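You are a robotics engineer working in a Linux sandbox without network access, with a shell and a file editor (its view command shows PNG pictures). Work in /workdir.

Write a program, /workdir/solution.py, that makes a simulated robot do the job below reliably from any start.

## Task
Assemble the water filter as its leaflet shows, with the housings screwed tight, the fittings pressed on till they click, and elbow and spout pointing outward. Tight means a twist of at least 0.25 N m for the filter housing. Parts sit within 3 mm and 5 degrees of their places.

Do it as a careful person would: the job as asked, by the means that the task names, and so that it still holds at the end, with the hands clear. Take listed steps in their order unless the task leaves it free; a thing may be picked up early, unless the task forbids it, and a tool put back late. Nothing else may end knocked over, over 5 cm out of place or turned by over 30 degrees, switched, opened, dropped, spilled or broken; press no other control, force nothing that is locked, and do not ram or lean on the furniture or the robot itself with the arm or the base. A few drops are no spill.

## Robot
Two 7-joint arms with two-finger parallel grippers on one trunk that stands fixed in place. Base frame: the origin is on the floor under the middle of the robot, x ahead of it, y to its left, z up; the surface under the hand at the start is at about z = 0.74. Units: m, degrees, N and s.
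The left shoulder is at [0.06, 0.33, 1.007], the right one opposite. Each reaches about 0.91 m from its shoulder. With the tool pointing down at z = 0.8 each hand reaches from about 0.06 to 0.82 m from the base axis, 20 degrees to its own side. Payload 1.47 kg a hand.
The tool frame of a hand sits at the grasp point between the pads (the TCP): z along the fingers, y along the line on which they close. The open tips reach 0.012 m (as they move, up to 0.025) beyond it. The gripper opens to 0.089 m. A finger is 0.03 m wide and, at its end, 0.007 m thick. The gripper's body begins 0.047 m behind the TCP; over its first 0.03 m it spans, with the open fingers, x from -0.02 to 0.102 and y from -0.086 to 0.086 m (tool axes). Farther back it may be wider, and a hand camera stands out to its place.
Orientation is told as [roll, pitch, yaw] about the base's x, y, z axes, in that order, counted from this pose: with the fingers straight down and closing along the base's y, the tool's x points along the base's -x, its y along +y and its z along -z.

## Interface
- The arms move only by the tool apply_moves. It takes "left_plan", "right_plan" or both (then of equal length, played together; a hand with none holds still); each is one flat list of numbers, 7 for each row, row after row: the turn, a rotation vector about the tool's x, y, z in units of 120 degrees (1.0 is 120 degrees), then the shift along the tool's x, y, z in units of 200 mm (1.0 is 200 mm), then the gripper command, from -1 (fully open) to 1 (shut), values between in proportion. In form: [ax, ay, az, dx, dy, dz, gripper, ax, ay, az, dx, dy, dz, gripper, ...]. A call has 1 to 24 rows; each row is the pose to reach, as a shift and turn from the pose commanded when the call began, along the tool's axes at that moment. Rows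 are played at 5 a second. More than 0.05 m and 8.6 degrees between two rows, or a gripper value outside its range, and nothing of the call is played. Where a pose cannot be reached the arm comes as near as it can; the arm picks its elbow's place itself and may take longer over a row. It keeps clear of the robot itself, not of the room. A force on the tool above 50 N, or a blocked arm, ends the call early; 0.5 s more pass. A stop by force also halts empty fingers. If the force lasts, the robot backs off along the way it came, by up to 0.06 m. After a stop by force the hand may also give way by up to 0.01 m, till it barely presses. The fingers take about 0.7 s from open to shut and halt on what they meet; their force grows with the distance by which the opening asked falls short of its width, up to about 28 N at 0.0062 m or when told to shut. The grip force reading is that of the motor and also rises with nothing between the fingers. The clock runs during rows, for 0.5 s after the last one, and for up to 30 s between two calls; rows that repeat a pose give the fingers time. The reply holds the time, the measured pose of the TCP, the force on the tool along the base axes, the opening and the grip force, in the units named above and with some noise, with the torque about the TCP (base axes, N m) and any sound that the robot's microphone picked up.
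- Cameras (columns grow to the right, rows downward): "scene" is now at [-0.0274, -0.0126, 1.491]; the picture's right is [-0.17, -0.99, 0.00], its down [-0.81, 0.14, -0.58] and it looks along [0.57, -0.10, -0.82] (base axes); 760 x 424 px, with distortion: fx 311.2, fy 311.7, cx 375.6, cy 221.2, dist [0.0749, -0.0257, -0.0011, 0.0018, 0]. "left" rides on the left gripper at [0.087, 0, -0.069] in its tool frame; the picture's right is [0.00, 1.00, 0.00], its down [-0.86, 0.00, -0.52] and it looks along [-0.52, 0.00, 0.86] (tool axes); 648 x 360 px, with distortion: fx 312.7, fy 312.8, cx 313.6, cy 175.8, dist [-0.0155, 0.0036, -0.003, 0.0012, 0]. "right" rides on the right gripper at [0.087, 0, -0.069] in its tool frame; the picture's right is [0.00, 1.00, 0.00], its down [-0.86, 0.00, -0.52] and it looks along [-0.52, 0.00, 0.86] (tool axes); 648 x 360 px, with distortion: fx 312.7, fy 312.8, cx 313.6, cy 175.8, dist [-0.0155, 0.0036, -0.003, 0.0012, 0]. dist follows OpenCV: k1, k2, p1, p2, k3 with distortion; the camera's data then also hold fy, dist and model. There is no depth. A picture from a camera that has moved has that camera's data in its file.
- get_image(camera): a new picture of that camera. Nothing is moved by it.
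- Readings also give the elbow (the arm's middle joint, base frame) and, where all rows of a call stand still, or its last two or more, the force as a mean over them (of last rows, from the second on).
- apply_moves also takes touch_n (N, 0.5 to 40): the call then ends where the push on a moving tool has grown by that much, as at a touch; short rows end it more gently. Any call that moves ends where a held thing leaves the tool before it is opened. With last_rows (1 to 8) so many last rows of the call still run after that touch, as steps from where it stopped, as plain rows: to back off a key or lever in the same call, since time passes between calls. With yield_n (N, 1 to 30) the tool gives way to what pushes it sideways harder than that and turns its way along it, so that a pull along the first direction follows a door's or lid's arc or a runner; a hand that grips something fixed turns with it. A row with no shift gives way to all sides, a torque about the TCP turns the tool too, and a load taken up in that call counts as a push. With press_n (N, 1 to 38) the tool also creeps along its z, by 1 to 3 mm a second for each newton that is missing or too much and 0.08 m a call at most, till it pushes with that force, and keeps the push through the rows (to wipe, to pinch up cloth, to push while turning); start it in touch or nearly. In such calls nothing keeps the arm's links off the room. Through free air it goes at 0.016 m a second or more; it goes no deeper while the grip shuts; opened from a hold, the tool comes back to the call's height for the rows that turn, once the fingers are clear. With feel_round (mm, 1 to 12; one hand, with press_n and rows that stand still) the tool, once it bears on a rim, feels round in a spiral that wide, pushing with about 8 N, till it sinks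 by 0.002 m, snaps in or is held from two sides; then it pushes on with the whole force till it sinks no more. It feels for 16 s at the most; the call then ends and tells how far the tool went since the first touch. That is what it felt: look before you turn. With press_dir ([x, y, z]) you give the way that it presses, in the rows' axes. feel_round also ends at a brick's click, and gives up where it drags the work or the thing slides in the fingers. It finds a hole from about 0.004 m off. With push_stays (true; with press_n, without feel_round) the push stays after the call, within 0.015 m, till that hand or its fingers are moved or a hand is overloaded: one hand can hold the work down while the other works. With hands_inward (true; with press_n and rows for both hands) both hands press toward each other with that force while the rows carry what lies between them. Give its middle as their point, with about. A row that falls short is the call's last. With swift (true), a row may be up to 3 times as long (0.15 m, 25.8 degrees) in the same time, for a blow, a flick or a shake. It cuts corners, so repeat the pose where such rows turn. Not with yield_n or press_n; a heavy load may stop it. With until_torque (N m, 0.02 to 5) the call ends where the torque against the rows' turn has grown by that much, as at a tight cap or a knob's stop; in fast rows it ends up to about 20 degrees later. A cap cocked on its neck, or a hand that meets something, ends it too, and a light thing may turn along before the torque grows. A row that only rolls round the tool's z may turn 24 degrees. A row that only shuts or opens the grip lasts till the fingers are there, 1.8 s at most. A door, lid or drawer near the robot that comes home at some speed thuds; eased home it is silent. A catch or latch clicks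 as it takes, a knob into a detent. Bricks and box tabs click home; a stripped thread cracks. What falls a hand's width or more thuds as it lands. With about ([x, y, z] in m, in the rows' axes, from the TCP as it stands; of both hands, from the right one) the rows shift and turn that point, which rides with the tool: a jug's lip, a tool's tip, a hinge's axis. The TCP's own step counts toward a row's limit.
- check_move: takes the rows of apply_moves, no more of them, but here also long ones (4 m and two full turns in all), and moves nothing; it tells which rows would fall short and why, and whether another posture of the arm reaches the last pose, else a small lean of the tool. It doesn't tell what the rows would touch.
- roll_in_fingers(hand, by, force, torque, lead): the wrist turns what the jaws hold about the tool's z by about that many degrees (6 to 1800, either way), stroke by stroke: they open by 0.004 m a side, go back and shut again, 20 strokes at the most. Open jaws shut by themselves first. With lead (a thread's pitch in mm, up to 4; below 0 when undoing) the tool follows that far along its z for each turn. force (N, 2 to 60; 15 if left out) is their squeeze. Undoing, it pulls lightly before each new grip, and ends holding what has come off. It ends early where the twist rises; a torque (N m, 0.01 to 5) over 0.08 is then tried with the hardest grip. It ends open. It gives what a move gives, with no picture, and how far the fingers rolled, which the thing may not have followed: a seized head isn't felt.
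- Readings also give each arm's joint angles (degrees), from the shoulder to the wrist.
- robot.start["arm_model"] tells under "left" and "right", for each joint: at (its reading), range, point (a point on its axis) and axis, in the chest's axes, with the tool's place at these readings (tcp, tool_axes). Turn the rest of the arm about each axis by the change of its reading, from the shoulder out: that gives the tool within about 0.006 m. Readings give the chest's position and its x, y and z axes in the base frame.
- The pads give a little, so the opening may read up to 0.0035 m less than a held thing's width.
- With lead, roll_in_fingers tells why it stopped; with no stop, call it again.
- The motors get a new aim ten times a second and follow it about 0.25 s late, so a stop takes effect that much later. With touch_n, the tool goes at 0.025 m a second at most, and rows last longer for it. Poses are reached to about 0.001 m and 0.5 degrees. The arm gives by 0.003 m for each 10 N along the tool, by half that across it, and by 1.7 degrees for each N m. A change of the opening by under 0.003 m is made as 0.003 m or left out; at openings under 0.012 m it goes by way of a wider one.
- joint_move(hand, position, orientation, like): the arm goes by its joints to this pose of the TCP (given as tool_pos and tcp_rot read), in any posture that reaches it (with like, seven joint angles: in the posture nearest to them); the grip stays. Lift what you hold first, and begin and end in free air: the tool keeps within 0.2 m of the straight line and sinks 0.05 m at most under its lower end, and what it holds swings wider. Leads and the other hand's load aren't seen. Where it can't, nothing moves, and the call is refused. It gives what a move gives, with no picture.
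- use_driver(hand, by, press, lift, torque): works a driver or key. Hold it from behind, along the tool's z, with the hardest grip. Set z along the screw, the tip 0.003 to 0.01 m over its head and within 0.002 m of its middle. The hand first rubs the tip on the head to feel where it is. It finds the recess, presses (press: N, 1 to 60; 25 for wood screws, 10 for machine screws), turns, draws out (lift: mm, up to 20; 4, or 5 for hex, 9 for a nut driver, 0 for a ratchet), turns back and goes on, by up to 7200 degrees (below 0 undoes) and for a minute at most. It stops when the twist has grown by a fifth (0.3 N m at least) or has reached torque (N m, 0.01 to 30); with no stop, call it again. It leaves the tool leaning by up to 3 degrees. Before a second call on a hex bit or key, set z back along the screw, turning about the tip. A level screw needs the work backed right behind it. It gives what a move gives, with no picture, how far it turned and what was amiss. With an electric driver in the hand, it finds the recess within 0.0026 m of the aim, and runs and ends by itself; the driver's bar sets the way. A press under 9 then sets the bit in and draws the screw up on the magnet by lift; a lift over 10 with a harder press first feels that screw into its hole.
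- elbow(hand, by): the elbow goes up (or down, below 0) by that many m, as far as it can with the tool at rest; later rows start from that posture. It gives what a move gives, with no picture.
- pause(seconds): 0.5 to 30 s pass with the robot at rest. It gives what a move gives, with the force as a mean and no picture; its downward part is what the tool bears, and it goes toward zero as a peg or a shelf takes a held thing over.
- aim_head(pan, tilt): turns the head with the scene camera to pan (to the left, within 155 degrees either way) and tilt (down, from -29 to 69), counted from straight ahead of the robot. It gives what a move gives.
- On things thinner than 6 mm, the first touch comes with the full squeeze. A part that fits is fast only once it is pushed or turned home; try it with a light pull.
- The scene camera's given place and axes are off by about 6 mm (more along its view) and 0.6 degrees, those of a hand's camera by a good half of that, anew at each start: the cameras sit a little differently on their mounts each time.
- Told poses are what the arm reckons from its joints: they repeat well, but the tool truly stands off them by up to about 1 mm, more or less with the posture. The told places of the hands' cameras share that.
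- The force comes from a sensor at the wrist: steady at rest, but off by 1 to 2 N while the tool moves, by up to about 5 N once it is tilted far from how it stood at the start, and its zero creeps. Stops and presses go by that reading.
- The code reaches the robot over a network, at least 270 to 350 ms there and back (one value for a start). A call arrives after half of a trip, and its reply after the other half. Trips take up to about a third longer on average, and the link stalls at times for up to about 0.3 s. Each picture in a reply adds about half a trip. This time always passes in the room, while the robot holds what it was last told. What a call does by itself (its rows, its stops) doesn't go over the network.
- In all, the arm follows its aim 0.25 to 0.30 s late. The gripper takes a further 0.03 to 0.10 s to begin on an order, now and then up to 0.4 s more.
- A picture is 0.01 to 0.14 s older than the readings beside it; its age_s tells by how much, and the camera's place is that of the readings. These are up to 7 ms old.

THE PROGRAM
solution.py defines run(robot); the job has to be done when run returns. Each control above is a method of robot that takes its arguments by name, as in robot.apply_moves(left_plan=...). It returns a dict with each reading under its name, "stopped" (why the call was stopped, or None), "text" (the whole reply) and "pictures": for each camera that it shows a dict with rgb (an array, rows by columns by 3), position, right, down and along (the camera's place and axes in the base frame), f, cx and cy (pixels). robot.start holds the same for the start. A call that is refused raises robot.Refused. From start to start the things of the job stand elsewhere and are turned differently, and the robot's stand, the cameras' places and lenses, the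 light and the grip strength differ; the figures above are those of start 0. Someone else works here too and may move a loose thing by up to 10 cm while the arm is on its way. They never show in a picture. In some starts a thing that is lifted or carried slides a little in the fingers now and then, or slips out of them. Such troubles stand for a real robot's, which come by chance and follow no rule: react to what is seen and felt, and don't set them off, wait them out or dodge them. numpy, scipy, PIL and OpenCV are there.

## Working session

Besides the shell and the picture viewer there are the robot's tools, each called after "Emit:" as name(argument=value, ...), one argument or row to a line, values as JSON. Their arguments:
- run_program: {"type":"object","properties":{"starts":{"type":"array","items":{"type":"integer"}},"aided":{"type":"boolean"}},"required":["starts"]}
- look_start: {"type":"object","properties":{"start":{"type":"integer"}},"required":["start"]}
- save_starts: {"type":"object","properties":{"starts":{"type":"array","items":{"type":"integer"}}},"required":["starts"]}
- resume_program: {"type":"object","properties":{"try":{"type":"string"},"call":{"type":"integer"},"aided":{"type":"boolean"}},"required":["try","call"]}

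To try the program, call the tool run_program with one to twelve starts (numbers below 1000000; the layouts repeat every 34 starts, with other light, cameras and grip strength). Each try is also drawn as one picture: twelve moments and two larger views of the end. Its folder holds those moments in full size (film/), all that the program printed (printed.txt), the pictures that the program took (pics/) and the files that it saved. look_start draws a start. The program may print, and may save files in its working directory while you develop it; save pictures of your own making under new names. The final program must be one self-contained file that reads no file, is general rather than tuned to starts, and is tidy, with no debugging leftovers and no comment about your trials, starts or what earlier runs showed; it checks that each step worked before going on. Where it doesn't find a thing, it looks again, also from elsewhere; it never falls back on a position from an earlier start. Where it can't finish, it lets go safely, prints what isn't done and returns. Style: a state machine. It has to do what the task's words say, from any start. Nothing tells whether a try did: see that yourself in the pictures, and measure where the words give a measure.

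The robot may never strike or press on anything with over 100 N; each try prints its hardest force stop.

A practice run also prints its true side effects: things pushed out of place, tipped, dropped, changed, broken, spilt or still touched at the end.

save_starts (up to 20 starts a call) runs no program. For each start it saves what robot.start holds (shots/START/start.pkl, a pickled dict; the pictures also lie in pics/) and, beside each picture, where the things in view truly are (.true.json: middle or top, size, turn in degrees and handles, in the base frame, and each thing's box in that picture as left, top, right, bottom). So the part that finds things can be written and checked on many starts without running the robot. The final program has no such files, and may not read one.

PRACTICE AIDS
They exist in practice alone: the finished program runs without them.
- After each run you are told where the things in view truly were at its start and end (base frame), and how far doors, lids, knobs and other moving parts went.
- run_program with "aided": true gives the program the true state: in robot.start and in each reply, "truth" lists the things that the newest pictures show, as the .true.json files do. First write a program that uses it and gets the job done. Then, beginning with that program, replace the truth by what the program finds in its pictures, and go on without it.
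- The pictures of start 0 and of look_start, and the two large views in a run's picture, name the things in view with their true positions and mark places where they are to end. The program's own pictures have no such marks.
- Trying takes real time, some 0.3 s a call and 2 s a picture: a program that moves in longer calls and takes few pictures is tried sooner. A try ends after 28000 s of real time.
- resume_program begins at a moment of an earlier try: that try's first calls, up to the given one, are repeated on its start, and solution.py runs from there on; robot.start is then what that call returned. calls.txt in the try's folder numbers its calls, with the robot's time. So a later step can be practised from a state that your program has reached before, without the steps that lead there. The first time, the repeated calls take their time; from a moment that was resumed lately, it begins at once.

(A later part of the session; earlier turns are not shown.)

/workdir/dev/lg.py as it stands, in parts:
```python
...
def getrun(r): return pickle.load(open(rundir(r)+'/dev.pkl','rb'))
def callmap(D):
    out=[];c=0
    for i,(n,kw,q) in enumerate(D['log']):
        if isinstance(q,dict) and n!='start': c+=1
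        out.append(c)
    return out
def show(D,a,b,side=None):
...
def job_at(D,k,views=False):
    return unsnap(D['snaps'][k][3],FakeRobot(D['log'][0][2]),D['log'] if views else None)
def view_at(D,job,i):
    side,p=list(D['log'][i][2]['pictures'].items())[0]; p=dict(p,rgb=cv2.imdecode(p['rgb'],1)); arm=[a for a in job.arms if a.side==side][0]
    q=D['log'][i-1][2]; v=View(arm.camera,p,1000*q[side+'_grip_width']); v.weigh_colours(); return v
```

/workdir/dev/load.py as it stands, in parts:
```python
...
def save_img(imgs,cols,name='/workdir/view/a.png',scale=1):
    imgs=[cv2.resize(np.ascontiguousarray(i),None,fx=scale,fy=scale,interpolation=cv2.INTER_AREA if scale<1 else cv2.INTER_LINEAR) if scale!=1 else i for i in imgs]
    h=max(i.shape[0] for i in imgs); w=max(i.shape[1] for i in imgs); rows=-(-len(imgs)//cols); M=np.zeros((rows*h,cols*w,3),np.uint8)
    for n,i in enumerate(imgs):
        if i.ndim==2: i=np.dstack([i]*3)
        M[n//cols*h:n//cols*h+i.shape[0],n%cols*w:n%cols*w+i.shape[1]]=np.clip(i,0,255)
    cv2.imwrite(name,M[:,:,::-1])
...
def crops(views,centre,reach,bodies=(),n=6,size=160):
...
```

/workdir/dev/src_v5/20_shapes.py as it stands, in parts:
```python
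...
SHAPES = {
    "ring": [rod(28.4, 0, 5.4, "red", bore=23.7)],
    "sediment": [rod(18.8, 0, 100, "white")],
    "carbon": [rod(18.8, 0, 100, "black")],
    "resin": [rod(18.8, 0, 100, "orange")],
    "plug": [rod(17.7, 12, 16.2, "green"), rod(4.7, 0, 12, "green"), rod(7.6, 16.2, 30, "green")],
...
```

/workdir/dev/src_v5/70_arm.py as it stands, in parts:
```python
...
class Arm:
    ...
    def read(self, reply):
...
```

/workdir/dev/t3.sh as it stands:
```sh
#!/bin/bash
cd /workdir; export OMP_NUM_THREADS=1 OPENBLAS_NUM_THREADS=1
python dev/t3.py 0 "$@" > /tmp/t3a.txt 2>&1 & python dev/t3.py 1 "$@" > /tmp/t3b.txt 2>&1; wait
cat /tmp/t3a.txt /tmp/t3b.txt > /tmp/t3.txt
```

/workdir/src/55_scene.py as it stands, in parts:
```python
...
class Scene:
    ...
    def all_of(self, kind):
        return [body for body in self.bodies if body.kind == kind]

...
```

```bash
cd /workdir; sed -n 425,520p runs/026_start93/trace.txt | cut -c1-220; cat dev/t3.py
```

```text
     route room 35 3
     find gauge True [ 644.1 -332.3  744.2] sup 0.74 match 0.50 truth-est [ 0.9  1.3 20.8] tilt 180/0
  1424 s call 658 snap 177 decide 
  1424 s call 658 snap 178 inspect 
  1424 s call 658 snap 179 decide 
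     cpu 41 s
  1424 s call 658 snap 180 decide 
  1424 s call 658 snap 181 hunt missing ['gauge']
     route room 35 2
     route room 35 2
     find gauge False [ 650 -337  757  645 -341  765  644 -331  764] sup 0.29 match 0.04 
  1474 s call 670 snap 182 decide 
  1474 s call 670 snap 183 hunt missing ['gauge']
     route room 35 2
     route room 35 2
     route room 35 3
     find gauge False [ 638 -343  759  643 -341  758] sup 0.43 match 0.08 
  1505 s call 686 snap 184 decide 
  1505 s call 686 snap 185 hunt missing ['gauge']
     route room 35 2
     find gauge False [ 645 -336  772  642 -345  764  636 -343  757] sup 0.76 match 0.34 
     cpu 7 s
  1529 s call 697 snap 186 decide 
  1529 s call 697 snap 187 hunt missing ['gauge']
     find gauge False [ 644 -343  767  636 -343  757] sup 0.22 match 0.00 
     cpu 7 s
  1552 s call 706 snap 188 decide 
  1552 s call 706 snap 189 hunt missing ['gauge']
     route room 35 2
     route room 35 2
     find gauge False [ 644 -332  764  643 -331  764  636 -343  757 1039 -516  754] sup 0.19 match -0.01 
     cpu 9 s
  1580 s call 718 snap 190 decide 
  1580 s call 718 snap 191 hunt missing ['gauge']
     find gauge False [ 644 -332  764  643 -331  764  636 -343  757 1039 -516  754] sup 0.19 match -0.01 
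     cpu 7 s
  1580 s call 718 snap 192 decide 
  1580 s call 718 snap 193 hunt missing ['gauge']
     find gauge False [ 645 -343  768  636 -343  757 1039 -516  754] sup 0.14 match -0.01 
     cpu 8 s
  1611 s call 727 snap 194 decide 
  1611 s call 727 snap 195 hunt missing ['gauge']
     find gauge False [ 645 -343  768 1004  178  760] sup 0.25 match -0.00 
     cpu 6 s
  1634 s call 736 snap 196 decide 
  1634 s call 736 snap 197 hunt missing ['gauge']
     find gauge False [ 645 -343  768 1004  178  760] sup 0.25 match -0.00 
     cpu 6 s
  1634 s call 736 snap 198 decide 
  1634 s call 736 snap 199 hunt missing ['gauge']
     find gauge False [ 642 -339  758 1001  174  758  636 -343  757] sup 0.15 match 0.14 
     cpu 7 s
  1661 s call 745 snap 200 decide 
  1661 s call 745 snap 201 hunt missing ['gauge']
     find gauge False [ 644 -332  777] sup 0.27 match 0.05 
     cpu 7 s
  1683 s call 754 snap 202 decide 
  1683 s call 754 snap 203 hunt missing ['gauge']
     find gauge False [1012 -468  753  643 -331  777] sup 0.27 match 0.22 
     cpu 7 s
  1702 s call 763 snap 204 decide 
  1702 s call 763 snap 205 decide 
  1702 s call 763 snap 206 hunt missing ['gauge']
     find gauge False [1012 -468  753  643 -331  777] sup 0.27 match 0.22 
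     cpu 7 s
  1702 s call 763 snap 207 decide 
  1702 s call 763 snap 208 hunt missing ['gauge']
     find gauge False [ 648 -323  761  643 -332  764] sup 0.25 match 0.07 
     cpu 9 s
  1735 s call 773 snap 209 decide 
  1735 s call 773 snap 210 hunt missing ['gauge']
     find gauge False [ 644 -332  764  641 -342  756] sup 0.73 match 0.50 
     cpu 10 s
  1768 s call 786 snap 211 decide 
  1768 s call 786 snap 212 hunt missing ['gauge']
     route room 35 2
     find gauge True [ 643.9 -332.3  745. ] sup 0.80 match 0.51 truth-est [ 1.1  1.3 20. ] tilt 180/1
  1795 s call 796 snap 213 decide 
     cpu 43 s
  1795 s call 796 snap 214 give_up missing []
  1795 s call 796 snap 215 finish 
Not done: gauge (stage 6), elbow (stage 7), spout (stage 7)
VERDICT gauge 396 elbow 667 ['T1096/0.55', 'T1105/0.63', 'T1095/0.58', 'give_up']
# offline feasibility on the surveyed layouts
exec(open('/workdir/dev/load.py').read())
class FakeRobot:
    def __init__(s,start): s.start=start
def load(f):
    s=pickle.load(open(f,'rb'))['start']; d=pickle.load(open(f[:-4]+'_found.pkl','rb'))
    sc=Scene(d['table']); sc.bodies=[Body(k,p,freedom=fr) for k,p,fr in d['bodies']]
    if sc.missing():
        R=pickle.load(open(f[:-4]+'_ref.pkl','rb'))['bodies'] if os.path.exists(f[:-4]+'_ref.pkl') else []
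        for k,p,fr in R:
            b=Body(k,p,freedom=fr)
            if k in sc.missing() and all(norm(o.centre-b.centre)>25 for o in sc.all_of(k)): sc.bodies.append(b)
        for b in truth_bodies(s['truth']):
            if b.kind in sc.missing() and all(norm(o.centre-b.centre)>25 for o in sc.all_of(b.kind)):
                if b.kind=='elbow': b.pose=frame(origin=b.centre)@turn(Z,b.t['yaw']+180)@turn(X,90)@frame(origin=-b.middle)
                sc.bodies.append(b)
        if sc.missing(): print('still missing',sc.missing())
    arms=[Arm(FakeRobot(s),k) for k in ('left','right')]; arms[0].other,arms[1].other=arms[::-1]
    for a in arms: a.joints=a.parked
    return sc,arms
def diag(sc,arms,F,st):
    seat=F.seat(st); print('  DIAG',st.kind,'seat',seat[:3,3],[int(span(a,seat[:3,3])) for a in arms])
    G=grasps_of(st.kind)
    for a in arms:
        P=Planner(sc,a); d={}
        for g in G[::2][::max(1,len(G)//300)]:
            m=P.best_place(Body(st.kind,np.eye(4)),g,F.seat_goals(st),a.joints)
            if np.isfinite(m.cost): k=(int(g.width),int(round(180-tilt(m.tool)))); d[k]=min(d.get(k,99),float(round(m.cost,1)))
        print('     place',a.side,d)
    for b in sc.loose():
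      if b.kind==st.kind:
        print('    body',b.centre,'tilt %.0f'%tilt(b.pose),'covered',F.is_covered(b),[int(span(a,b.centre)) for a in arms],'near',[(o.kind,int(o.gap(b.centre))) for o in sc.bodies if o is not b and o.gap(b.centre)<70])
        sp=np.eye(4)[None] if b.kind in SIDED else turn(Z,np.degrees(np.arctan2(b.pose[2,1],b.pose[2,0]))+np.arange(0,360,30))
        GG=G[::max(1,len(G)//400)|1]; T=(b.pose@sp)[None]@np.array([g.tool for g in GG])[:,None]; I=np.argwhere((T[...,2,2]<-0.4)&(np.abs(T[...,2,1])<0.55))
        for a in arms:
            c,j=Planner(sc,a).rate_picks(b,T[I[:,0],I[:,1]],np.array([GG[i].width for i in I[:,0]]),np.array([GG[i].opening for i in I[:,0]])); d={}
            for (i,_),cc in zip(I,c):
                if np.isfinite(cc): k=(int(GG[i].width),int(round(180-tilt(GG[i].tool)))); d[k]=min(d.get(k,99),float(round(cc,1)))
            print('      pick',a.side,d)
def dry(sc,arms):
    F=Foreman(sc,arms); out=[]; todo=list(STEPS)
    def go(a,q,load=None):
        if np.abs(a.other.joints-a.other.parked).max()>25 and q is not a.parked: go(a.other,a.other.parked)
        sp=hand_balls(40) if load is None else np.vstack([hand_balls(40),load])
        for room in (35,20,8,1):
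            r=Planner(sc,a).route(q,sp,room,load is not None)
            if r is not None: break
        if r is None: out.append('NOROUTE'); pickle.dump((sc.table,[(b.kind,b.pose) for b in sc.without()],a.side,a.joints,q,sp,load is not None),open('/tmp/noroute%d.pkl'%np.random.randint(1000),'wb'))
        elif room<35: out.append('room%d'%room)
        elif len(r)>1: out.append('+'*(len(r)-1))
        if r is not None and os.environ.get('NARROW'): out.append('['+''.join('N' if n else 'w' for _,n in Planner(sc,a).stretches(q,sp,load is not None))+']')
        a.joints=q
    while todo:
        t=time.time()
        opn=sorted([s for s in todo if s.stage==todo[0].stage],key=lambda s:(s.kind!='spout',min(span(a,F.seat(s)[:3,3]) for a in arms)),reverse=True)
        st,k=next(((s,k) for f in (F.task_for,F.making_room) for s in opn if (k:=f(s))),(opn[0],None))
        if not k:
            if os.environ.get('DIAG'): diag(sc,arms,F,st)
            out.append(st.kind[:4]+':XXX'); todo.remove(st); [sc.mount(b,st.seat) for b in [b for b in sc.loose() if b.kind==st.kind][:1]]; continue
        p=k.plan; txt='%s%s:%s%.1f/%d/%d'%('' if k.step else '>>',k.body.kind[:4],k.arm.side[0],p.cost,180-tilt(p.pick.tool),180-tilt(p.place.tool))
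        dt=time.time()-t
        go(k.arm,p.pick.joints); k.arm.joints=k.arm.chain.descend(raised(p.pick.tool,LIFT)[None],p.pick.joints)[0][0]
        sc.held=k.body; go(k.arm,p.place.joints,load_balls(k.body.kind,inverse(p.grasp.tool))); sc.held=None
        k.arm.joints=k.arm.chain.descend(backed(p.place.tool,HOVER)[None],p.place.joints)[0][0]
        k.body.pose=k.goal
        if k.step:
            sc.mount(k.body,st.seat); todo.remove(st)
            if st.kind=='housing':
                s=min((Planner(sc,a).best_strokes(k.body) for a in arms),key=lambda s:s.cost)
                txt+='[%.1f/%d/%d]'%(s.cost,180-tilt(s.tool),s.angle) if s.angle else '[XXX]'
        else: txt+='^%d'%tilt(k.goal)
        out.append(txt+('(%.0fs)'%dt if dt>4 else ''))
    return out
if __name__=='__main__' and sys.argv[0].endswith('t3.py'):
  for f in surveys()[int(sys.argv[1])::2]:
    if len(sys.argv)>2 and str(sid(f)) not in sys.argv[2:]: continue
    sc,arms=load(f); t0=time.time()
    print(sid(f),' '.join(dry(sc,arms)),'%.0fs'%(time.time()-t0),flush=True)
```

```bash
cd /workdir; (DIAG=1 dev/t3.sh 64 66 59 &) ; sleep 1; cat dev/wrap.py; cat dev/load.py
```

```text
# ======== development wrapper (not part of the final program) ========
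import pickle, time, io, os, sys, traceback, base64, zlib
np.set_printoptions(precision=1, suppress=True, linewidth=200)
DEV = dict(calls=0, t=0.0, log=[], snaps=[], pics=0, truth=None, notes=[])
T0 = time.time()
class Spy:
    def __init__(s, robot): s.r = robot; s.start = robot.start; s.Refused = robot.Refused; s.note('start', {}, robot.start)
    def note(s, n, kw, r):
        DEV['t'] = r.get('time_s', DEV['t'])
        if r.get('truth') is not None and n == 'get_image': DEV['truth'] = r['truth']
        q = dict(r)
        if q.get('pictures'): q['pictures'] = {k: dict(p, rgb=cv2.imencode('.png', np.ascontiguousarray(p['rgb']), [cv2.IMWRITE_PNG_COMPRESSION, 1])[1]) for k, p in q['pictures'].items() if k != 'scene'}
        DEV['log'].append((n, kw, q))
        extra = [l[:150] for l in r.get('text', '').split('\n') if n not in ('get_image', 'start') and not l.startswith(('left_', 'right_', 'chest', 'head', 'time', 'left joints', 'right joints', 'stops so', 'truth', 'hardest'))]
        if extra: print('     !', DEV['calls'], n, {k: v for k, v in kw.items() if 'plan' not in k and k not in ('like', 'position', 'orientation', 'press_dir')}, [e.split('; the commanded')[0] for e in extra])
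    def __getattr__(s, n):
        f = getattr(s.r, n)
        def g(**kw):
            try: r = f(**kw)
            except s.Refused as e:
                DEV['log'].append((n, kw, str(e))); print('     ! REFUSED', n, e); raise
            DEV['calls'] += 1; s.note(n, kw, r); return r
        return g
class _P(pickle.Pickler):
    def persistent_id(s, o):
        if isinstance(o, Spy): return ('robot',)
        if isinstance(o, View): return ('view', o.number, o.side, o.opening, o.camera, o.nudge)
        if isinstance(o, Step): return ('step', STEPS.index(o))
        if isinstance(o, Body): return None
        if isinstance(o, np.ndarray) and o.size > 200:
            for k, v in SKINS.items():
                if o is v: return ('skin', k)
            if o.shape == (360, 648): return ('none',)
        if isinstance(o, list):
            for k, v in SHAPES.items():
                if o is v: return ('shape', k)
        if isinstance(o, type) and o.__module__ == Job.__module__ and o.__name__ in globals(): return ('class', o.__name__)
def snap(job):
    b = io.BytesIO(); _P(b, 2).dump(job); return b.getvalue()
def unsnap(data, robot, log=None):
    class U(pickle.Unpickler):
        def persistent_load(s, p):
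            if p[0] == 'robot': return robot
            if p[0] == 'view': return ('VIEW',) + tuple(p[1:])
            if p[0] == 'step': return STEPS[p[1]]
            if p[0] == 'skin': return SKINS[p[1]]
            if p[0] == 'shape': return SHAPES[p[1]]
            if p[0] == 'class': return globals()[p[1]]
    job = U(io.BytesIO(data)).load()
    pics = job.lenses
    for arm in job.arms: arm.camera.maps = Camera(dict(pics[arm.side], rgb=np.zeros((360, 648, 3), np.uint8))).maps
    views, job.views = job.views, []
    if log is not None:
        for _, number, side, opening, camera, *nudge in views:
            p = dict(log[number][2]['pictures'][side]); p['rgb'] = cv2.imdecode(p['rgb'], 1)
            v = View(camera, p, opening); v.number, v.side, v.nudge = number, side, (nudge or [np.eye(4)])[0]
            if camera.wood is not None: v.weigh_colours()
            job.views.append(v)
    return job
def _patch(owner, name):
    def deco(w):
        old = getattr(owner, name) if owner else globals()[name]
        @functools.wraps(old)
        def new(*a, **k): return w(old, *a, **k)
        setattr(owner, name, new) if owner else globals().__setitem__(name, new)
    return deco
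@_patch(Arm, 'look')
def _(old, arm):
    v = old(arm); v.number, v.side = len(DEV['log']) - 1, arm.side; return v
def _state(name):
    @_patch(Job, name)
    def _(old, job):
        DEV['snaps'].append((name, DEV['calls'], len(DEV['log']), snap(job))); t = time.process_time()
        a, k = job.arm, job.task
        if name in ('reach', 'carry') and (name == 'reach' or k.plan.pick is None):
            print('== %s %s %s cost %.1f lean %s/%.0f w%.0f at %s tilt %.0f' % (k.arm.side, k.body.kind, 'step %d' % STEPS.index(k.step) if k.step else 'ASIDE %s tilt %.0f' % (k.goal[:3, 3], tilt(k.goal)), k.plan.cost,
                  '%.0f' % (180 - tilt(k.plan.pick.tool)) if k.plan.pick else '-', 180 - tilt(k.plan.place.tool), k.plan.grasp.width, k.body.centre, tilt(k.body.pose)))
        extra = ''
        if name == 'decide' and job.scene.all_of('base') and job.open_steps() and job.open_steps()[0].stage > globals().get('LAST_STAGE', 9): return job.finish
        if name == 'decide' and (DEV['t'] > globals().get('CAP', 2600) or time.time() - T0 > globals().get('REAL_CAP', 3300)): DEV['notes'].append('CAP'); return job.finish
        if name == 'decide' and 'ON_DECIDE' in globals(): ON_DECIDE(job)
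        if name == 'withdraw': extra = 'turned %.0f' % job.screwing.turned; DEV['notes'].append('T%.0f/%.2f' % (job.screwing.turned, a.torque[2]))
        if name in ('lay_down', 'give_up'): DEV['notes'].append(name)
        if name in ('press', 'release'): extra = 'height %.1f F %s' % (job.height(), a.force - job.idle_force)
        if name in ('carry', 'release'): extra += ' w %.1f' % a.width
        if name in ('hunt', 'give_up'): extra = 'missing %s' % job.scene.missing()
        print('%6.0f s call %d snap %d %s %s' % (DEV['t'], DEV['calls'], len(DEV['snaps']) - 1, name, extra))
        try: return old(job)
        finally:
            if time.process_time() - t > 6: print('     cpu %.0f s' % (time.process_time() - t))
for _n in 'survey hunt inspect decide replan reach grasp carry align insert press release tamp check straddle stroke tighten withdraw recover lay_down give_up finish'.split(): _state(_n)
LAST = dict(support=0, match=0)
@_patch(None, 'fit_edges')
def _(old, body, *a, **k):
    before, c = body.pose, body.centre; s = old(body, *a, **k); LAST.setdefault('all', []).append(s); LAST.update(support=s, before=before, after=body.pose, shift=body.centre - c); return s
@_patch(None, 'sighting')
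def _(old, *a, **k):
    o = old(*a, **k); LAST['match'] = o.match; return o
def _true(body):
    names = {'base': 'base', 'knob': 'knob', 'gauge': 'gauge'}
    c = [t for t in DEV['truth'] or [] if body.kind in t['name'] and 'centre' in t and not (body.kind != 'plug' and 'plug' in t['name'])]
    if not c: return ''
    t = min(c, key=lambda t: norm(1000 * np.array(t['centre']) - body.centre))
    return 'truth-est %s tilt %s/%.0f' % (1000 * np.array(t['centre']) - body.centre, t['tilt'], tilt(body.pose))
@_patch(Scene, 'confirm')
def _(old, scene, body, view, *a):
    LAST['all'] = []; before, c = body.pose, body.centre; r = old(scene, body, view, *a)
    print('     confirm', body.kind, r, 'sup %.2f match %.2f' % (max(LAST['all']), LAST['match']), body.centre - c, rotation_vector(body.pose @ inverse(before)), _true(body)); return r
@_patch(Scene, 'sight_base')
def _(old, scene, view, seat, *but):
    LAST['support'] = -1; r = old(scene, view, seat, *but)
    if LAST['support'] < 0: print('     base not in view'); return r
    print('     base sup %.2f' % LAST['support'], ((LAST['after'] - LAST['before']) @ seat)[:3, 3], np.round(rotation_vector(LAST['after'] @ inverse(LAST['before'])), 2).tolist(), _true(scene.base)); return r
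@_patch(Scene, 'sight_held')
def _(old, scene, view, tool, in_hand):
    LAST['all'] = []; r = old(scene, view, tool, in_hand); m = scene.held.middle
    print('     held sup', ' '.join('%.2f' % x for x in LAST['all']), 'SLID' if r[1] else '', *(['NONE'] if r[0] is None else [point_of(r[0], m) - point_of(in_hand, m), rotation_vector(r[0] @ inverse(in_hand)), _true(scene.held.at(tool @ r[0]))]), 'log', view.number); return r
@_patch(Scene, 'find')
def _(old, scene, kind, views):
    r = old(scene, kind, views)
    if not r or DEV['snaps'][-1][0] != 'survey': print('     find', kind, r, scene.bodies[-1].centre if r else np.ravel(scene.hints[kind]).astype(int), 'sup %.2f match %.2f' % (LAST['support'], LAST['match']), _true(scene.bodies[-1]) if r else '')
    return r
@_patch(Arm, 'follow')
def _(old, arm, poses, **o):
    p = arm.pose; r = old(arm, poses, **o)
    if 'until_torque' in o or 'press_n' in o or DEV['snaps'][-1][0] == 'tighten': print('     %s' % {k: v for k, v in o.items() if k != 'press_dir'}, 'turned %.0f' % (90 - heading(arm.pose @ inverse(p) @ turn(Z, 90))), 'moved', arm.pose[:3, 3] - p[:3, 3], 'F', arm.force, 'Tz %.2f' % arm.torque[2], 'w %.1f' % arm.width)
    return r
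@_patch(Planner, 'route')
def _(old, planner, goal, spheres, room, loaded):
    r = old(planner, goal, spheres, room, loaded)
    if r is None or len(r) > 1: print('     route room', room, None if r is None else len(r))
    return r
SEATS = {'sealing ring': [(x, 32, 778) for x in (-87, 0, 87)], 'sediment cartridge': [(-87, 32, 826)], 'carbon cartridge': [(0, 32, 826)], 'resin cartridge': [(87, 32, 826)],
         'cartridge plug': [(x, 32, 879) for x in (-87, 0, 87)], 'filter housing': [(x, 32, 843) for x in (-87, 0, 87)], 'pressure gauge': [(-40, -50, 793)], 'flow knob': [(35, -50, 788)], 'inlet elbow': [(-117, -50, 792)]}
def verdict(truth):
    base = [t for t in truth or [] if t['name'] == 'filter base']
    if not base: return 'no truth'
    B = shift(*(1000 * np.array(base[0]['centre'][:2])), 0) @ turn(Z, base[0]['yaw']); out = []
    for name, seats in SEATS.items():
        P = [(point_of(inverse(B), 1000 * np.array(t['centre'])), t) for t in truth if t['name'] == name]
        for s in seats:
            d, t = min(((norm(p - s), t) for p, t in P), key=lambda x: x[0], default=(999, None))
            if d > 2.6 or min(t['tilt'], 180 - t['tilt']) > 3: out.append('%s %.0f' % (name.split()[0 if 'cartridge' in name[4:] else 1], d))
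            elif 'elbow' in name: out.append('(elbow yaw %.0f)' % wrapped(t['yaw'] - base[0]['yaw'] - 180))
    return ' '.join(out)
def run(robot):
    t0 = time.time(); spy = Spy(robot); real_out, sys.stdout = sys.stdout, open('trace.txt', 'w', buffering=1); end = ''
    try:
        if 'RESUME' in globals():
            name, data = RESUME; job = unsnap(zlib.decompress(base64.b64decode(data)), spy); DEV['calls'] = RESUME_CALL
            for arm in job.arms:
                if arm.side + '_tcp_rot' in robot.start: arm.read(robot.start)
        else:
            name, job = 'survey', Job(spy)
            job.lenses = {k: {a: b for a, b in p.items() if a != 'rgb'} for k, p in robot.start['pictures'].items()}
            for v, a in zip(job.views, job.arms): v.number, v.side = 0, a.side
        if 'TWEAK' in globals(): TWEAK(job)
        job.run(getattr(job, name))
        if robot.start.get('truth') is not None and 'LAST_STAGE' not in globals():
            end = verdict(robot.get_image(camera='scene').get('truth'))
    except Exception: traceback.print_exc(file=sys.stdout); end = 'CRASH ' + traceback.format_exc()[-300:]
    finally:
        print('VERDICT', end, DEV['notes']); sys.stdout.close(); sys.stdout = real_out; lines = open('trace.txt').read().split('\n')
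        pickle.dump(DEV, open('dev.pkl', 'wb'))
        print('%d mishaps;' % sum(l.startswith('While') for l in lines), [l[:40] for l in lines if l.startswith(('Not done', 'The filter'))], end, 'real %.0f s, sim %.0f s' % (time.time() - t0, DEV['t']))
import glob,pickle,time,os,sys
import numpy as np
np.set_printoptions(precision=1,suppress=True,linewidth=170)
for _f in sorted(glob.glob('/workdir/src/[0-9]*.py')): exec(compile(open(_f).read(),_f,'exec'))
KIND={'filter base':'base','sealing ring':'ring','sediment cartridge':'sediment','carbon cartridge':'carbon','resin cartridge':'resin','cartridge plug':'plug','filter housing':'housing','inlet elbow':'elbow','pressure gauge':'gauge','flow knob':'knob','filter spout':'spout'}
def surveys(): return sorted(glob.glob('/workdir/runs/*/survey.pkl'),key=sid)
def sid(f): return int(f.split('start')[1].split('/')[0])
def raw_survey(f):
    d=pickle.load(open(f,'rb')); s=d['start']
    cams={k:Camera(s['pictures'][k]) for k in ('left','right')}
    views=[View(cams[k],s['pictures'][k],1000*s[k+'_grip_width']) for k in cams]
    views+=[View(cams[k],p['pictures'][k],1000*r[k+'_grip_width']) for k,r,p in d['views']]
    return s,cams,views
def prep(f):
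    s,cams,views=raw_survey(f); c=f[:-4]+'_cal2.pkl'
    if not os.path.exists(c):
        for cam in cams.values(): place_mount(cam,[v for v in views if v.camera is cam])
        reconcile(views,list(cams.values())); pickle.dump(({k:v.mount for k,v in cams.items()},[v.nudge for v in views]),open(c,'wb'))
    M,N=pickle.load(open(c,'rb'))
    for k in cams: cams[k].mount=M[k]; find_wood(cams[k],[v for v in views if v.camera is cams[k]])
    for v,n in zip(views,N): v.nudge=n; v.weigh_colours()
    return s,cams,views
def truth_bodies(truth):
    out=[]
    for t in truth:
        k=KIND.get(t['name'])
        if not k: continue
        b=Body(k,np.eye(4)); R=turn(Z,t['yaw'])@turn(Y,t['tilt'] if t['tilt']>8 else 0)
        b.pose=frame(origin=1000*np.array(t['centre']))@R@frame(origin=-b.middle); b.t=t; out.append(b)
    return out
def save_img(imgs,cols,name='/workdir/view/a.png',scale=1):
    imgs=[cv2.resize(np.ascontiguousarray(i),None,fx=scale,fy=scale,interpolation=cv2.INTER_AREA if scale<1 else cv2.INTER_LINEAR) if scale!=1 else i for i in imgs]
    h=max(i.shape[0] for i in imgs); w=max(i.shape[1] for i in imgs); rows=-(-len(imgs)//cols); M=np.zeros((rows*h,cols*w,3),np.uint8)
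    for n,i in enumerate(imgs):
        if i.ndim==2: i=np.dstack([i]*3)
        M[n//cols*h:n//cols*h+i.shape[0],n%cols*w:n%cols*w+i.shape[1]]=np.clip(i,0,255)
    cv2.imwrite(name,M[:,:,::-1])
def draw(view,bodies,img=None,sc=1):
    img=cv2.resize(view.rgb,None,fx=sc,fy=sc,interpolation=cv2.INTER_CUBIC) if img is None else img
    for b in bodies:
        eye=point_of(inverse(b.pose),view.eye)
        P=moved(b.pose,np.vstack([outline(s,eye,3)[0] for s in b.solids]))
        keep=~b.hides(view.eye,P)&~view.fingers.hides(view.eye,P)
        for u in (view.project(P[keep])+0.5)*sc-0.5:
            if abs(u).max()<5000: cv2.circle(img,(int(round(u[0])),int(round(u[1]))),1 if sc>2 else 0,(255,0,255),-1)
    return img
def crops(views,centre,reach,bodies=(),n=6,size=160):
    c=[]
    for v in views:
        u=v.project(centre[None])[0]
        if v.shows(u,5) and not v.fingers.hides(v.eye,centre[None])[0]: c.append((norm(centre-v.eye),v,u))
    out=[]
    for d,v,u in sorted(c,key=lambda c:c[0])[:n]:
        k=size/(2.4*reach*312/d); M=np.array([[k,0,size/2-k*u[0]],[0,k,size/2-k*u[1]]])
        im=cv2.warpAffine(v.rgb,M,(size,size),flags=cv2.INTER_CUBIC)
        for b in bodies:
            eye=point_of(inverse(b.pose),v.eye); P=moved(b.pose,np.vstack([outline(s,eye,b.reach/7)[0] for s in b.solids])); P=P[~b.hides(v.eye,P)]
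            for w in v.project(P)*k+M[:,2]:
                if abs(w).max()<5000: cv2.circle(im,(int(round(w[0])),int(round(w[1]))),1,(255,0,255),-1)
        out.append(im)
    return out+[np.zeros((size,size,3),np.uint8)]*(n-len(out))
```

```bash
cd /workdir; grep -n -i "gauge" runs/026_start93/trace.txt | cut -c1-200 | head -30; cat > /tmp/a.py <<'E'
exec(open('/workdir/dev/lg.py').read())
D=getrun('026_start93')
print([t for t in D['log'][0][2]['truth'] if 'gauge' in t['name']])
job=job_at(D,213,False)
j2=job_at(D,212,True)
g=job.scene.all_of('gauge')[0]
cm=callmap(D)
V=[view_at(D,job,i) for i in range(len(cm)) if D['log'][i][0]=='get_image' and cm[i]>640]
save_img(crops(V,g.centre,45,[],8,240)+crops(V,g.centre,45,[g],8,240),4)
print(SHAPES['gauge'])
E
python /tmp/a.py
```

```text
387:== right gauge step 12 cost 2.9 lean 30/30 w34 at [ 587.7 -328.9  765.2] tilt 0
390:     confirm gauge False sup 0.23 match -0.36 [0. 0. 0.] [ 0. -0.  0.] truth-est [57.3 -2.1 -0.2] tilt 180/0
391:While in 'reach': things near the gauge are not where they were
394:  1240 s call 580 snap 162 hunt missing ['gauge']
397:     find gauge False [ 634 -335  756  635 -337  756  643 -332  777] sup 0.22 match -0.02 
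399:  1256 s call 591 snap 164 hunt missing ['gauge']
402:     find gauge False [ 689  519  748  678  485  756  646 -335  772  645 -335  773] sup 0.25 match 0.31 
404:  1279 s call 602 snap 166 hunt missing ['gauge']
405:     find gauge False [ 646 -335  772  645 -335  773] sup 0.21 match 0.00 
408:  1304 s call 612 snap 168 hunt missing ['gauge']
410:     find gauge False [ 958  324  784  907  244  801  941  297  789  643 -332  764  648 -340  757] sup 0.54 match 0.77 
413:  1334 s call 624 snap 170 hunt missing ['gauge']
414:     find gauge False [ 958  324  784  907  244  801  941  297  789  643 -332  764  648 -340  757] sup 0.54 match 0.77 
416:  1334 s call 624 snap 172 hunt missing ['gauge']
417:     find gauge False [ 643 -332  764  648 -340  757] sup 0.19 match -0.09 
420:  1366 s call 634 snap 174 hunt missing ['gauge']
421:     find gauge False [ 643 -332  764] sup 0.15 match -0.08 
424:  1398 s call 644 snap 176 hunt missing ['gauge']
426:     find gauge True [ 644.1 -332.3  744.2] sup 0.74 match 0.50 truth-est [ 0.9  1.3 20.8] tilt 180/0
432:  1424 s call 658 snap 181 hunt missing ['gauge']
435:     find gauge False [ 650 -337  757  645 -341  765  644 -331  764] sup 0.29 match 0.04 
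437:  1474 s call 670 snap 183 hunt missing ['gauge']
441:     find gauge False [ 638 -343  759  643 -341  758] sup 0.43 match 0.08 
443:  1505 s call 686 snap 185 hunt missing ['gauge']
445:     find gauge False [ 645 -336  772  642 -345  764  636 -343  757] sup 0.76 match 0.34 
448:  1529 s call 697 snap 187 hunt missing ['gauge']
449:     find gauge False [ 644 -343  767  636 -343  757] sup 0.22 match 0.00 
452:  1552 s call 706 snap 189 hunt missing ['gauge']
455:     find gauge False [ 644 -332  764  643 -331  764  636 -343  757 1039 -516  754] sup 0.19 match -0.01 
458:  1580 s call 718 snap 191 hunt missing ['gauge']
[{'name': 'pressure gauge', 'centre': [0.589, -0.329, 0.765], 'size': [0.034, 0.034, 0.034], 'yaw': -80.0, 'tilt': 0, 'foot_top_z': [0.748, 0.782]}]
[Solid(pose=array([[ 1. ,  0. ,  0. ,  0. ],
       [ 0. ,  1. ,  0. ,  0. ],
       [ 0. ,  0. ,  1. , 34.1],
       [ 0. ,  0. ,  0. ,  1. ]]), half=array([17. , 17. ,  0.1]), is_round=True, bore=0.0, colour='white'), Solid(pose=array([[ 1. ,  0. ,  0. ,  0. ],
       [ 0. ,  1. ,  0. ,  0. ],
       [ 0. ,  0. ,  1. , 27.5],
       [ 0. ,  0. ,  0. ,  1. ]]), half=array([17. , 17. ,  6.5]), is_round=True, bore=0.0, colour='chrome'), Solid(pose=array([[ 1. ,  0. ,  0. ,  0. ],
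       [ 0. ,  1. ,  0. ,  0. ],
       [ 0. ,  0. ,  1. , 10.5],
       [ 0. ,  0. ,  0. ,  1. ]]), half=array([ 8. ,  8. , 10.5]), is_round=True, bore=0.0, colour='chrome')]
```

View /workdir/view/a.png

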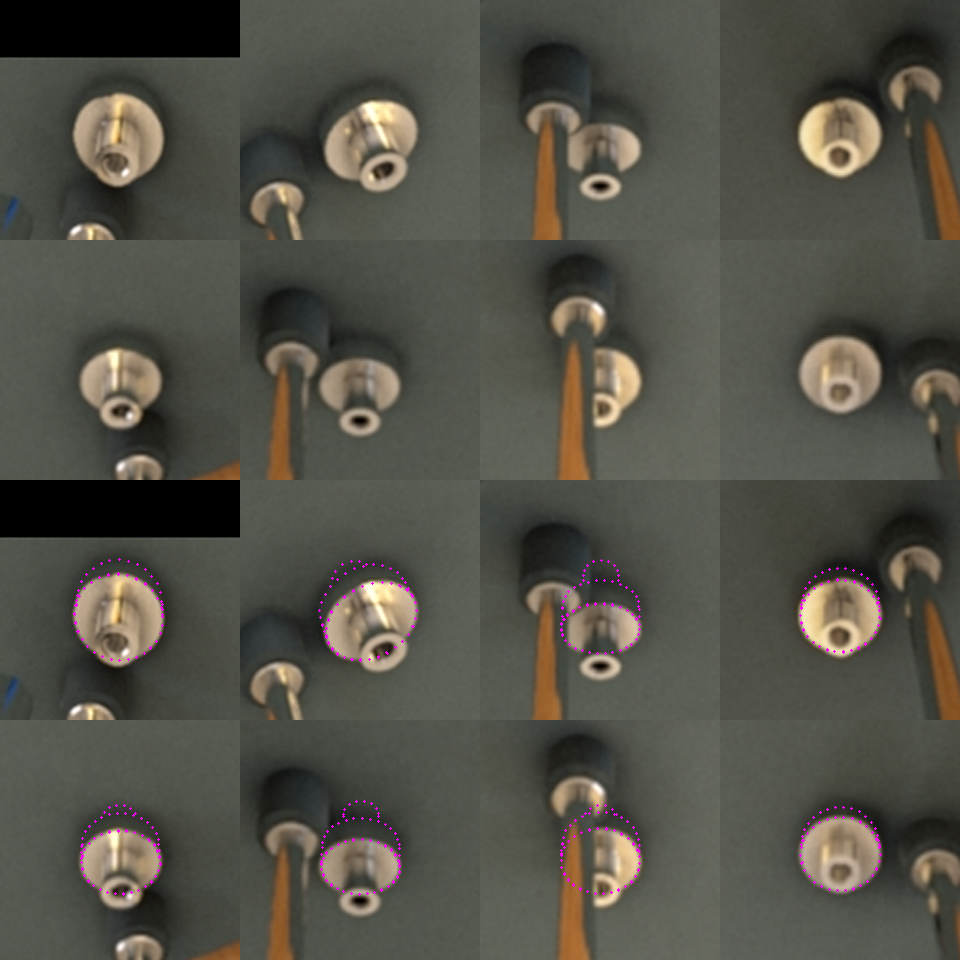

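```bash
cd /workdir; cat > /tmp/a.py <<'E'
exec(open('/workdir/dev/lg.py').read())
D=getrun('026_start93')
cm=callmap(D); last=None
for i,(n,kw,q) in enumerate(D['log']):
    if isinstance(q,dict) and q.get('truth') and n in('get_image','start'):
        t=[(t['centre'],t['tilt'],t['yaw']) for t in q['truth'] if 'gauge' in t['name']]
        if t and (t!=last or 540<cm[i]<585): print(cm[i],q['time_s'],t); last=t
show(D,566,581)
E
python /tmp/a.py; sed -n 370,392p runs/026_start93/trace.txt | cut -c1-200; cat /tmp/t3a.txt /tmp/t3b.txt
```

```text
0 0.0 [([0.589, -0.329, 0.765], 0, -80.0)]
     base sup 0.77 [ 0.4 -2.9 -1. ] [0.14, -0.26, 0.06] truth-est [-0.3  0.8  0. ] tilt 0/0
     held sup 0.82 0.86  [ 0.  -0.2 -0.2] [0.1 0.3 0. ] truth-est [-0.3  1.8  1.1] tilt 2/1 log 561
     base sup 0.81 [-0.1 -0.7 -0.7] [0.14, -0.26, -0.02] truth-est [-0.3  1.   0. ] tilt 0/0
     held sup 0.84 0.86  [ 0.1  0.  -0.1] [ 0.1  0.2 -0. ] truth-est [-0.4  2.1  1.4] tilt 3/1 log 565
     base sup 0.89 [ 0.1 -0.6 -0.8] [0.19, -0.34, -0.0] truth-est [-0.4  1.1  0. ] tilt 0/0
  1210 s call 566 snap 152 insert 
     ! 567 apply_moves {'touch_n': 4} ['stopped in row 7 (right hand): the force on the tool changed by as much as was asked']
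     ! 568 apply_moves {'press_n': 10, 'feel_round': 4} ['the right tool went since the first touch: [-0.0008, 0.0001, -0.0013]', 'heard: snap', 'stopped in row 4 (right hand): it sank and bears again
     {'press_n': 10, 'feel_round': 4} turned -0 moved [ -0.8   0.1 -12.1] F [-0.9 -0.6  7.1] Tz -0.02 w 27.6
  1221 s call 568 snap 153 press height -0.9 F [-1.1 -0.6  7.1]
  1221 s call 568 snap 154 release height -0.9 F [-1.1 -0.6  7.1] w 27.6
  1227 s call 572 snap 155 check 
     base sup 0.68 [-0.4 -0.2 -1.5] [-0.21, -0.19, -0.01] truth-est [-0.   0.5  0. ] tilt 0/0
     confirm knob True sup 0.79 match 0.38 [ 0.2 -0.1 -0.4] [-0.6  0.2  0. ] truth-est [-0.3  1.   0.4] tilt 0/1
  1228 s call 574 snap 156 decide 
  1228 s call 574 snap 157 inspect 
  1228 s call 574 snap 158 decide 
== right gauge step 12 cost 2.9 lean 30/30 w34 at [ 587.7 -328.9  765.2] tilt 0
  1228 s call 574 snap 159 reach 
     route room 35 2
     confirm gauge False sup 0.23 match -0.36 [0. 0. 0.] [ 0. -0.  0.] truth-est [57.3 -2.1 -0.2] tilt 180/0
While in 'reach': things near the gauge are not where they were
  1237 s call 579 snap 160 recover Traceback (most recent call last):
  File "/tmp/a.py", line 7, in <module>
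    if t and (t!=last or 540<cm[i]<585): print(cm[i],q['time_s'],t); last=t
                                                     ~^^^^^^^^^^
KeyError: 'time_s'
```

```bash
cd /workdir; cat > /tmp/a.py <<'E'
exec(open('/workdir/dev/lg.py').read())
D=getrun('026_start93')
cm=callmap(D); last=None
for i,(n,kw,q) in enumerate(D['log']):
    if isinstance(q,dict) and q.get('truth') and n in('get_image','start'):
        t=[(t['centre'],t['tilt'],t['yaw']) for t in q['truth'] if 'gauge' in t['name']]
        if t and (t!=last or 500<cm[i]<585): print(cm[i],i,t); last=t
show(D,566,581)
E
python /tmp/a.py; cat /tmp/t3a.txt /tmp/t3b.txt
```

```text
0 0 [([0.589, -0.329, 0.765], 0, -80.0)]
501 502 [([0.589, -0.329, 0.765], 0, -80.0)]
541 542 [([0.589, -0.329, 0.765], 0, -80.0)]
548 549 [([0.589, -0.329, 0.765], 0, -80.0)]
557 558 [([0.589, -0.329, 0.765], 0, -80.0)]
560 561 [([0.589, -0.329, 0.765], 0, -80.0)]
564 565 [([0.589, -0.329, 0.765], 0, -80.0)]
574 575 [([0.589, -0.329, 0.765], 0, -80.0)]
579 580 [([0.645, -0.331, 0.765], 180, -109.0)]
584 585 [([0.645, -0.331, 0.765], 180, -109.0)]
566 pause 1210s r   [559.1 -23.6 827.8] [  0.6  -0.4 -95.7] F [ 0.3 -0.1  0. ] w27.6 gf28 
567 apply 1212s r 14r d[ 0.1 -0.  22.4] g1.00 {'touch_n': 4} [559.8 -24.2 819.6] [  0.1   0.1 -95.7] F [ 0.2 -0.3 -0.1] w27.6 gf28 , as far along as the tool got
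568 apply 1221s r 4r d[0. 0. 0.] g1.00 {'press_n': 10} [559.  -24.1 807.5] [  1.1   0.7 -95.5] F [ 0.5 -0.3  0.6] w27.6 gf28 d pose is now the measured one
569 apply 1223s r 2r d[-0.2 -0.3 -2.1] g1.00  [559.  -24.1 807.5] [  1.2   0.8 -95.5] F [ 2.1  1.3 -4. ] w27.6 gf27 
570 apply 1224s r 2r d[0.4 0.5 1.2] g1.00  [559.  -24.  807.5] [  1.2   0.8 -95.5] F [ 0.3  0.4 -2.8] w27.6 gf28 
571 apply 1225s r 1r d[0. 0. 0.] g0.17  [559.4 -23.8 808.7] [  1.3   0.8 -95.5] F [ 0.1 -0.3  0.1] w37.2 gf0 
572 apply 1227s r 4r d[  0.   0. -60.] g0.17  [558.  -24.9 868.8] [  1.3   0.9 -95.5] F [ 0.1 -0.5 -0.1] w37.2 gf0 
573 pause 1228s r   [558.1 -25.  868.5] [  1.2   0.8 -95.5] F [ 0.2 -0.1  0.1] w37.2 gf0 
574 image log 575
575 joint 1232s r   [526.5 -56.1 884.1] [  1.4   0.9 -95.5] F [ 0.1 -0.2  0.3] w37.2 gf0 
576 joint 1234s r   [ 564.8 -300.5  839.4] [  0.  -30.1 -51.3] F [-0.1  0.1  0. ] w37.2 gf0 
577 apply 1236s r 1r d[ 0. -0.  0.] g-0.21  [ 564.9 -300.4  838.9] [  0.  -30.1 -51.4] F [-0.3  0.2 -0.3] w54.4 gf0 
578 pause 1237s r   [ 564.9 -300.4  838.9] [  0.  -30.1 -51.4] F [-0.6  0.1 -0.2] w54.4 gf0 
579 image log 580
580 pause 1240s r   [ 564.9 -300.4  838.9] [  0.  -30.1 -51.4] F [-0.2  0.2 -0.1] w54.4 gf0 
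581 joint 1242s r   [ 533.8 -268.5  854.1] [  0.1 -30.2 -51.4] F [-0.5 -0.1  0. ] w54.4 gf0 
```

```bash
cd /workdir; grep -n -i "knob\|^While" runs/026_start90/trace.txt | cut -c1-200 | head -60; cat /tmp/t3a.txt /tmp/t3b.txt
```

```text
305:While in 'align': the housing has shifted in the fingers
315:While in 'align': the housing met something over its seat
337:While in 'reach': things near the housing are not where they were
390:== right knob ASIDE [ 514.  -500.3  753.7] tilt 90 cost 1.1 lean 2/0 w28 at [ 558.5 -452.3  756.5] tilt 92
392:     confirm knob True sup 0.69 match 0.75 [ 0.4 -1.  -0.1] [ 0.4  0.1 -0.9] truth-est [ 0.1 -0.7 -2.4] tilt 90/92
401:     confirm knob True sup 0.61 match 0.79 [0.5 1.3 0. ] [ 0.1 -0.   1.9] truth-est [-0.5 -1.3  0.3] tilt 90/90
403:== right knob step 13 cost 7.7 lean 30/60 w28 at [ 520.5 -488.7  753.7] tilt 90
405:     confirm knob True sup 0.89 match 0.85 [-1.7 -2.2  0.4] [ 0.6 -0.4 -2.1] truth-est [ 1.2  0.9 -0.1] tilt 90/89
420:While in 'insert': the knob stops 15 mm over its place
424:== right knob step 13 cost 3.8 lean -/61 w28 at [465.8 -28.7 807.4] tilt 0
437:While in 'insert': the knob stops 15 mm over its place
441:== right knob ASIDE [ 520.  -490.   740.1] tilt 0 cost 3.2 lean -/61 w28 at [465.8 -28.7 807. ] tilt 0
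450:     confirm knob True sup 0.83 match 0.88 [ 0.  -0.4  0. ] [-0.  0. -0.] 
454:== right knob step 13 cost 1.9 lean 0/0 w28 at [ 520.  -490.4  752.1] tilt 0
457:     confirm knob True sup 0.83 match 0.82 [0.6 0.1 0. ] [ 0.  0. -0.] 
470:While in 'insert': the knob stops 14 mm over its place
474:== right knob step 13 cost 0.5 lean -/0 w28 at [467.3 -28.1 808.4] tilt 0
485:While in 'insert': the knob stops 14 mm over its place
489:== right knob ASIDE [ 580.  -310.   748.1] tilt 0 cost 0.3 lean -/0 w28 at [467.5 -28.4 809.2] tilt 0
498:     confirm knob True sup 0.65 match 0.99 [-0.7 -0.3  0. ] [ 0.  0. -0.] truth-est [-0.3 -0.7 -0. ] tilt 180/0
502:== right knob step 13 cost 1.7 lean 0/0 w28 at [ 579.3 -310.3  760. ] tilt 0
504:     confirm knob True sup 0.61 match 0.98 [-0.1  0.1  0. ] [ 0.  0. -0.] truth-est [-0.2 -0.7 -0. ] tilt 180/0
517:While in 'insert': the knob stops 12 mm over its place
521:== right knob step 13 cost 0.4 lean -/0 w28 at [466.8 -28.5 808.4] tilt 0
532:While in 'insert': the knob stops 12 mm over its place
536:== right knob ASIDE [ 580.  -310.   748.1] tilt 0 cost 0.3 lean -/0 w28 at [466.5 -28.4 808.3] tilt 0
546:     confirm knob True sup 0.63 match 0.99 [-1.1 -1.1  0. ] [ 0.  0. -0.] truth-est [ 0.1 -0.9 -0. ] tilt 180/0
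550:== right knob step 13 cost 1.7 lean 0/0 w28 at [ 578.9 -311.1  760. ] tilt 0
552:     confirm knob True sup 0.60 match 0.99 [ 0.2 -0.2  0. ] [ 0.  0. -0.] truth-est [-0.1 -0.7 -0. ] tilt 180/0
565:While in 'insert': the knob stops 12 mm over its place
569:== right knob step 13 cost 0.4 lean -/0 w28 at [466.9 -29.  808.6] tilt 0
582:While in 'insert': the knob stops 13 mm over its place
586:== right knob ASIDE [ 580.  -310.   748.1] tilt 0 cost 0.4 lean -/2 w28 at [467.3 -29.  808.9] tilt 0
595:     confirm knob True sup 0.64 match 0.98 [-0.8 -0.4  0. ] [ 0. -0. -0.] truth-est [-0.2 -1.6 -0. ] tilt 180/0
599:== right knob step 13 cost 1.7 lean 0/0 w28 at [ 579.2 -310.4  760. ] tilt 0
601:     confirm knob True sup 0.64 match 0.98 [-0.2 -0.   0. ] [-0.  0. -0.] truth-est [-0.  -1.6 -0. ] tilt 180/0
614:While in 'insert': the knob stops 12 mm over its place
618:== right knob step 13 cost 0.5 lean -/0 w28 at [467.7 -28.6 808.3] tilt 0
629:While in 'insert': the knob stops 13 mm over its place
633:== right knob ASIDE [ 580.  -310.   748.1] tilt 0 cost 0.7 lean -/2 w28 at [466.7 -29.4 809.7] tilt 1
642:     confirm knob True sup 0.61 match 0.99 [-0.  -0.3  0. ] [-0. -0. -0.] truth-est [ 0.  -0.7 -0. ] tilt 180/0
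645:Not done: gauge (stage 6), knob (stage 6), elbow (stage 7), spout (stage 7)
646:VERDICT gauge 297 knob 305 elbow 125 ['T1129/0.71', 'T1093/0.54', 'T1110/0.63', 'CAP']
still missing ['elbow']
  DIAG elbow seat [539.6 114.8 776. ] [525, 653]
     place left {(20, 15): 0.5, (20, 45): 1.6, (20, 60): 3.0, (20, 0): 2.1, (20, 30): 1.1, (44, 45): 1.9, (44, 60): 5.0, (44, 30): 4.5}
     place right {(20, 15): 4.3, (20, 0): 2.2, (44, 45): 2.8, (44, 60): 3.8, (44, 30): 2.0}
59 + ring:l3.2/0/0 + ring:l3.6/0/0 + ring:l3.1/0/0 + + carb:l4.9/45/45 + ++ resi:l1.2/14/14 + + sedi:l1.3/15/14(4s) + + plug:l2.1/0/0 + + plug:l3.9/15/14 + + plug:l2.0/0/0 + hous:r5.7/29/59[1.1/0/180](6s) + + hous:r1.3/14/14[1.1/0/180](6s) + + >>hous:r19.0/40/59^0(11s) + ++ hous:r1.8/14/14[1.1/0/180] + ++ knob:r1.8/0/0 + + gaug:r2.7/29/30 + spou:r1.5/0/0(9s) elbo:XXX 63s
```

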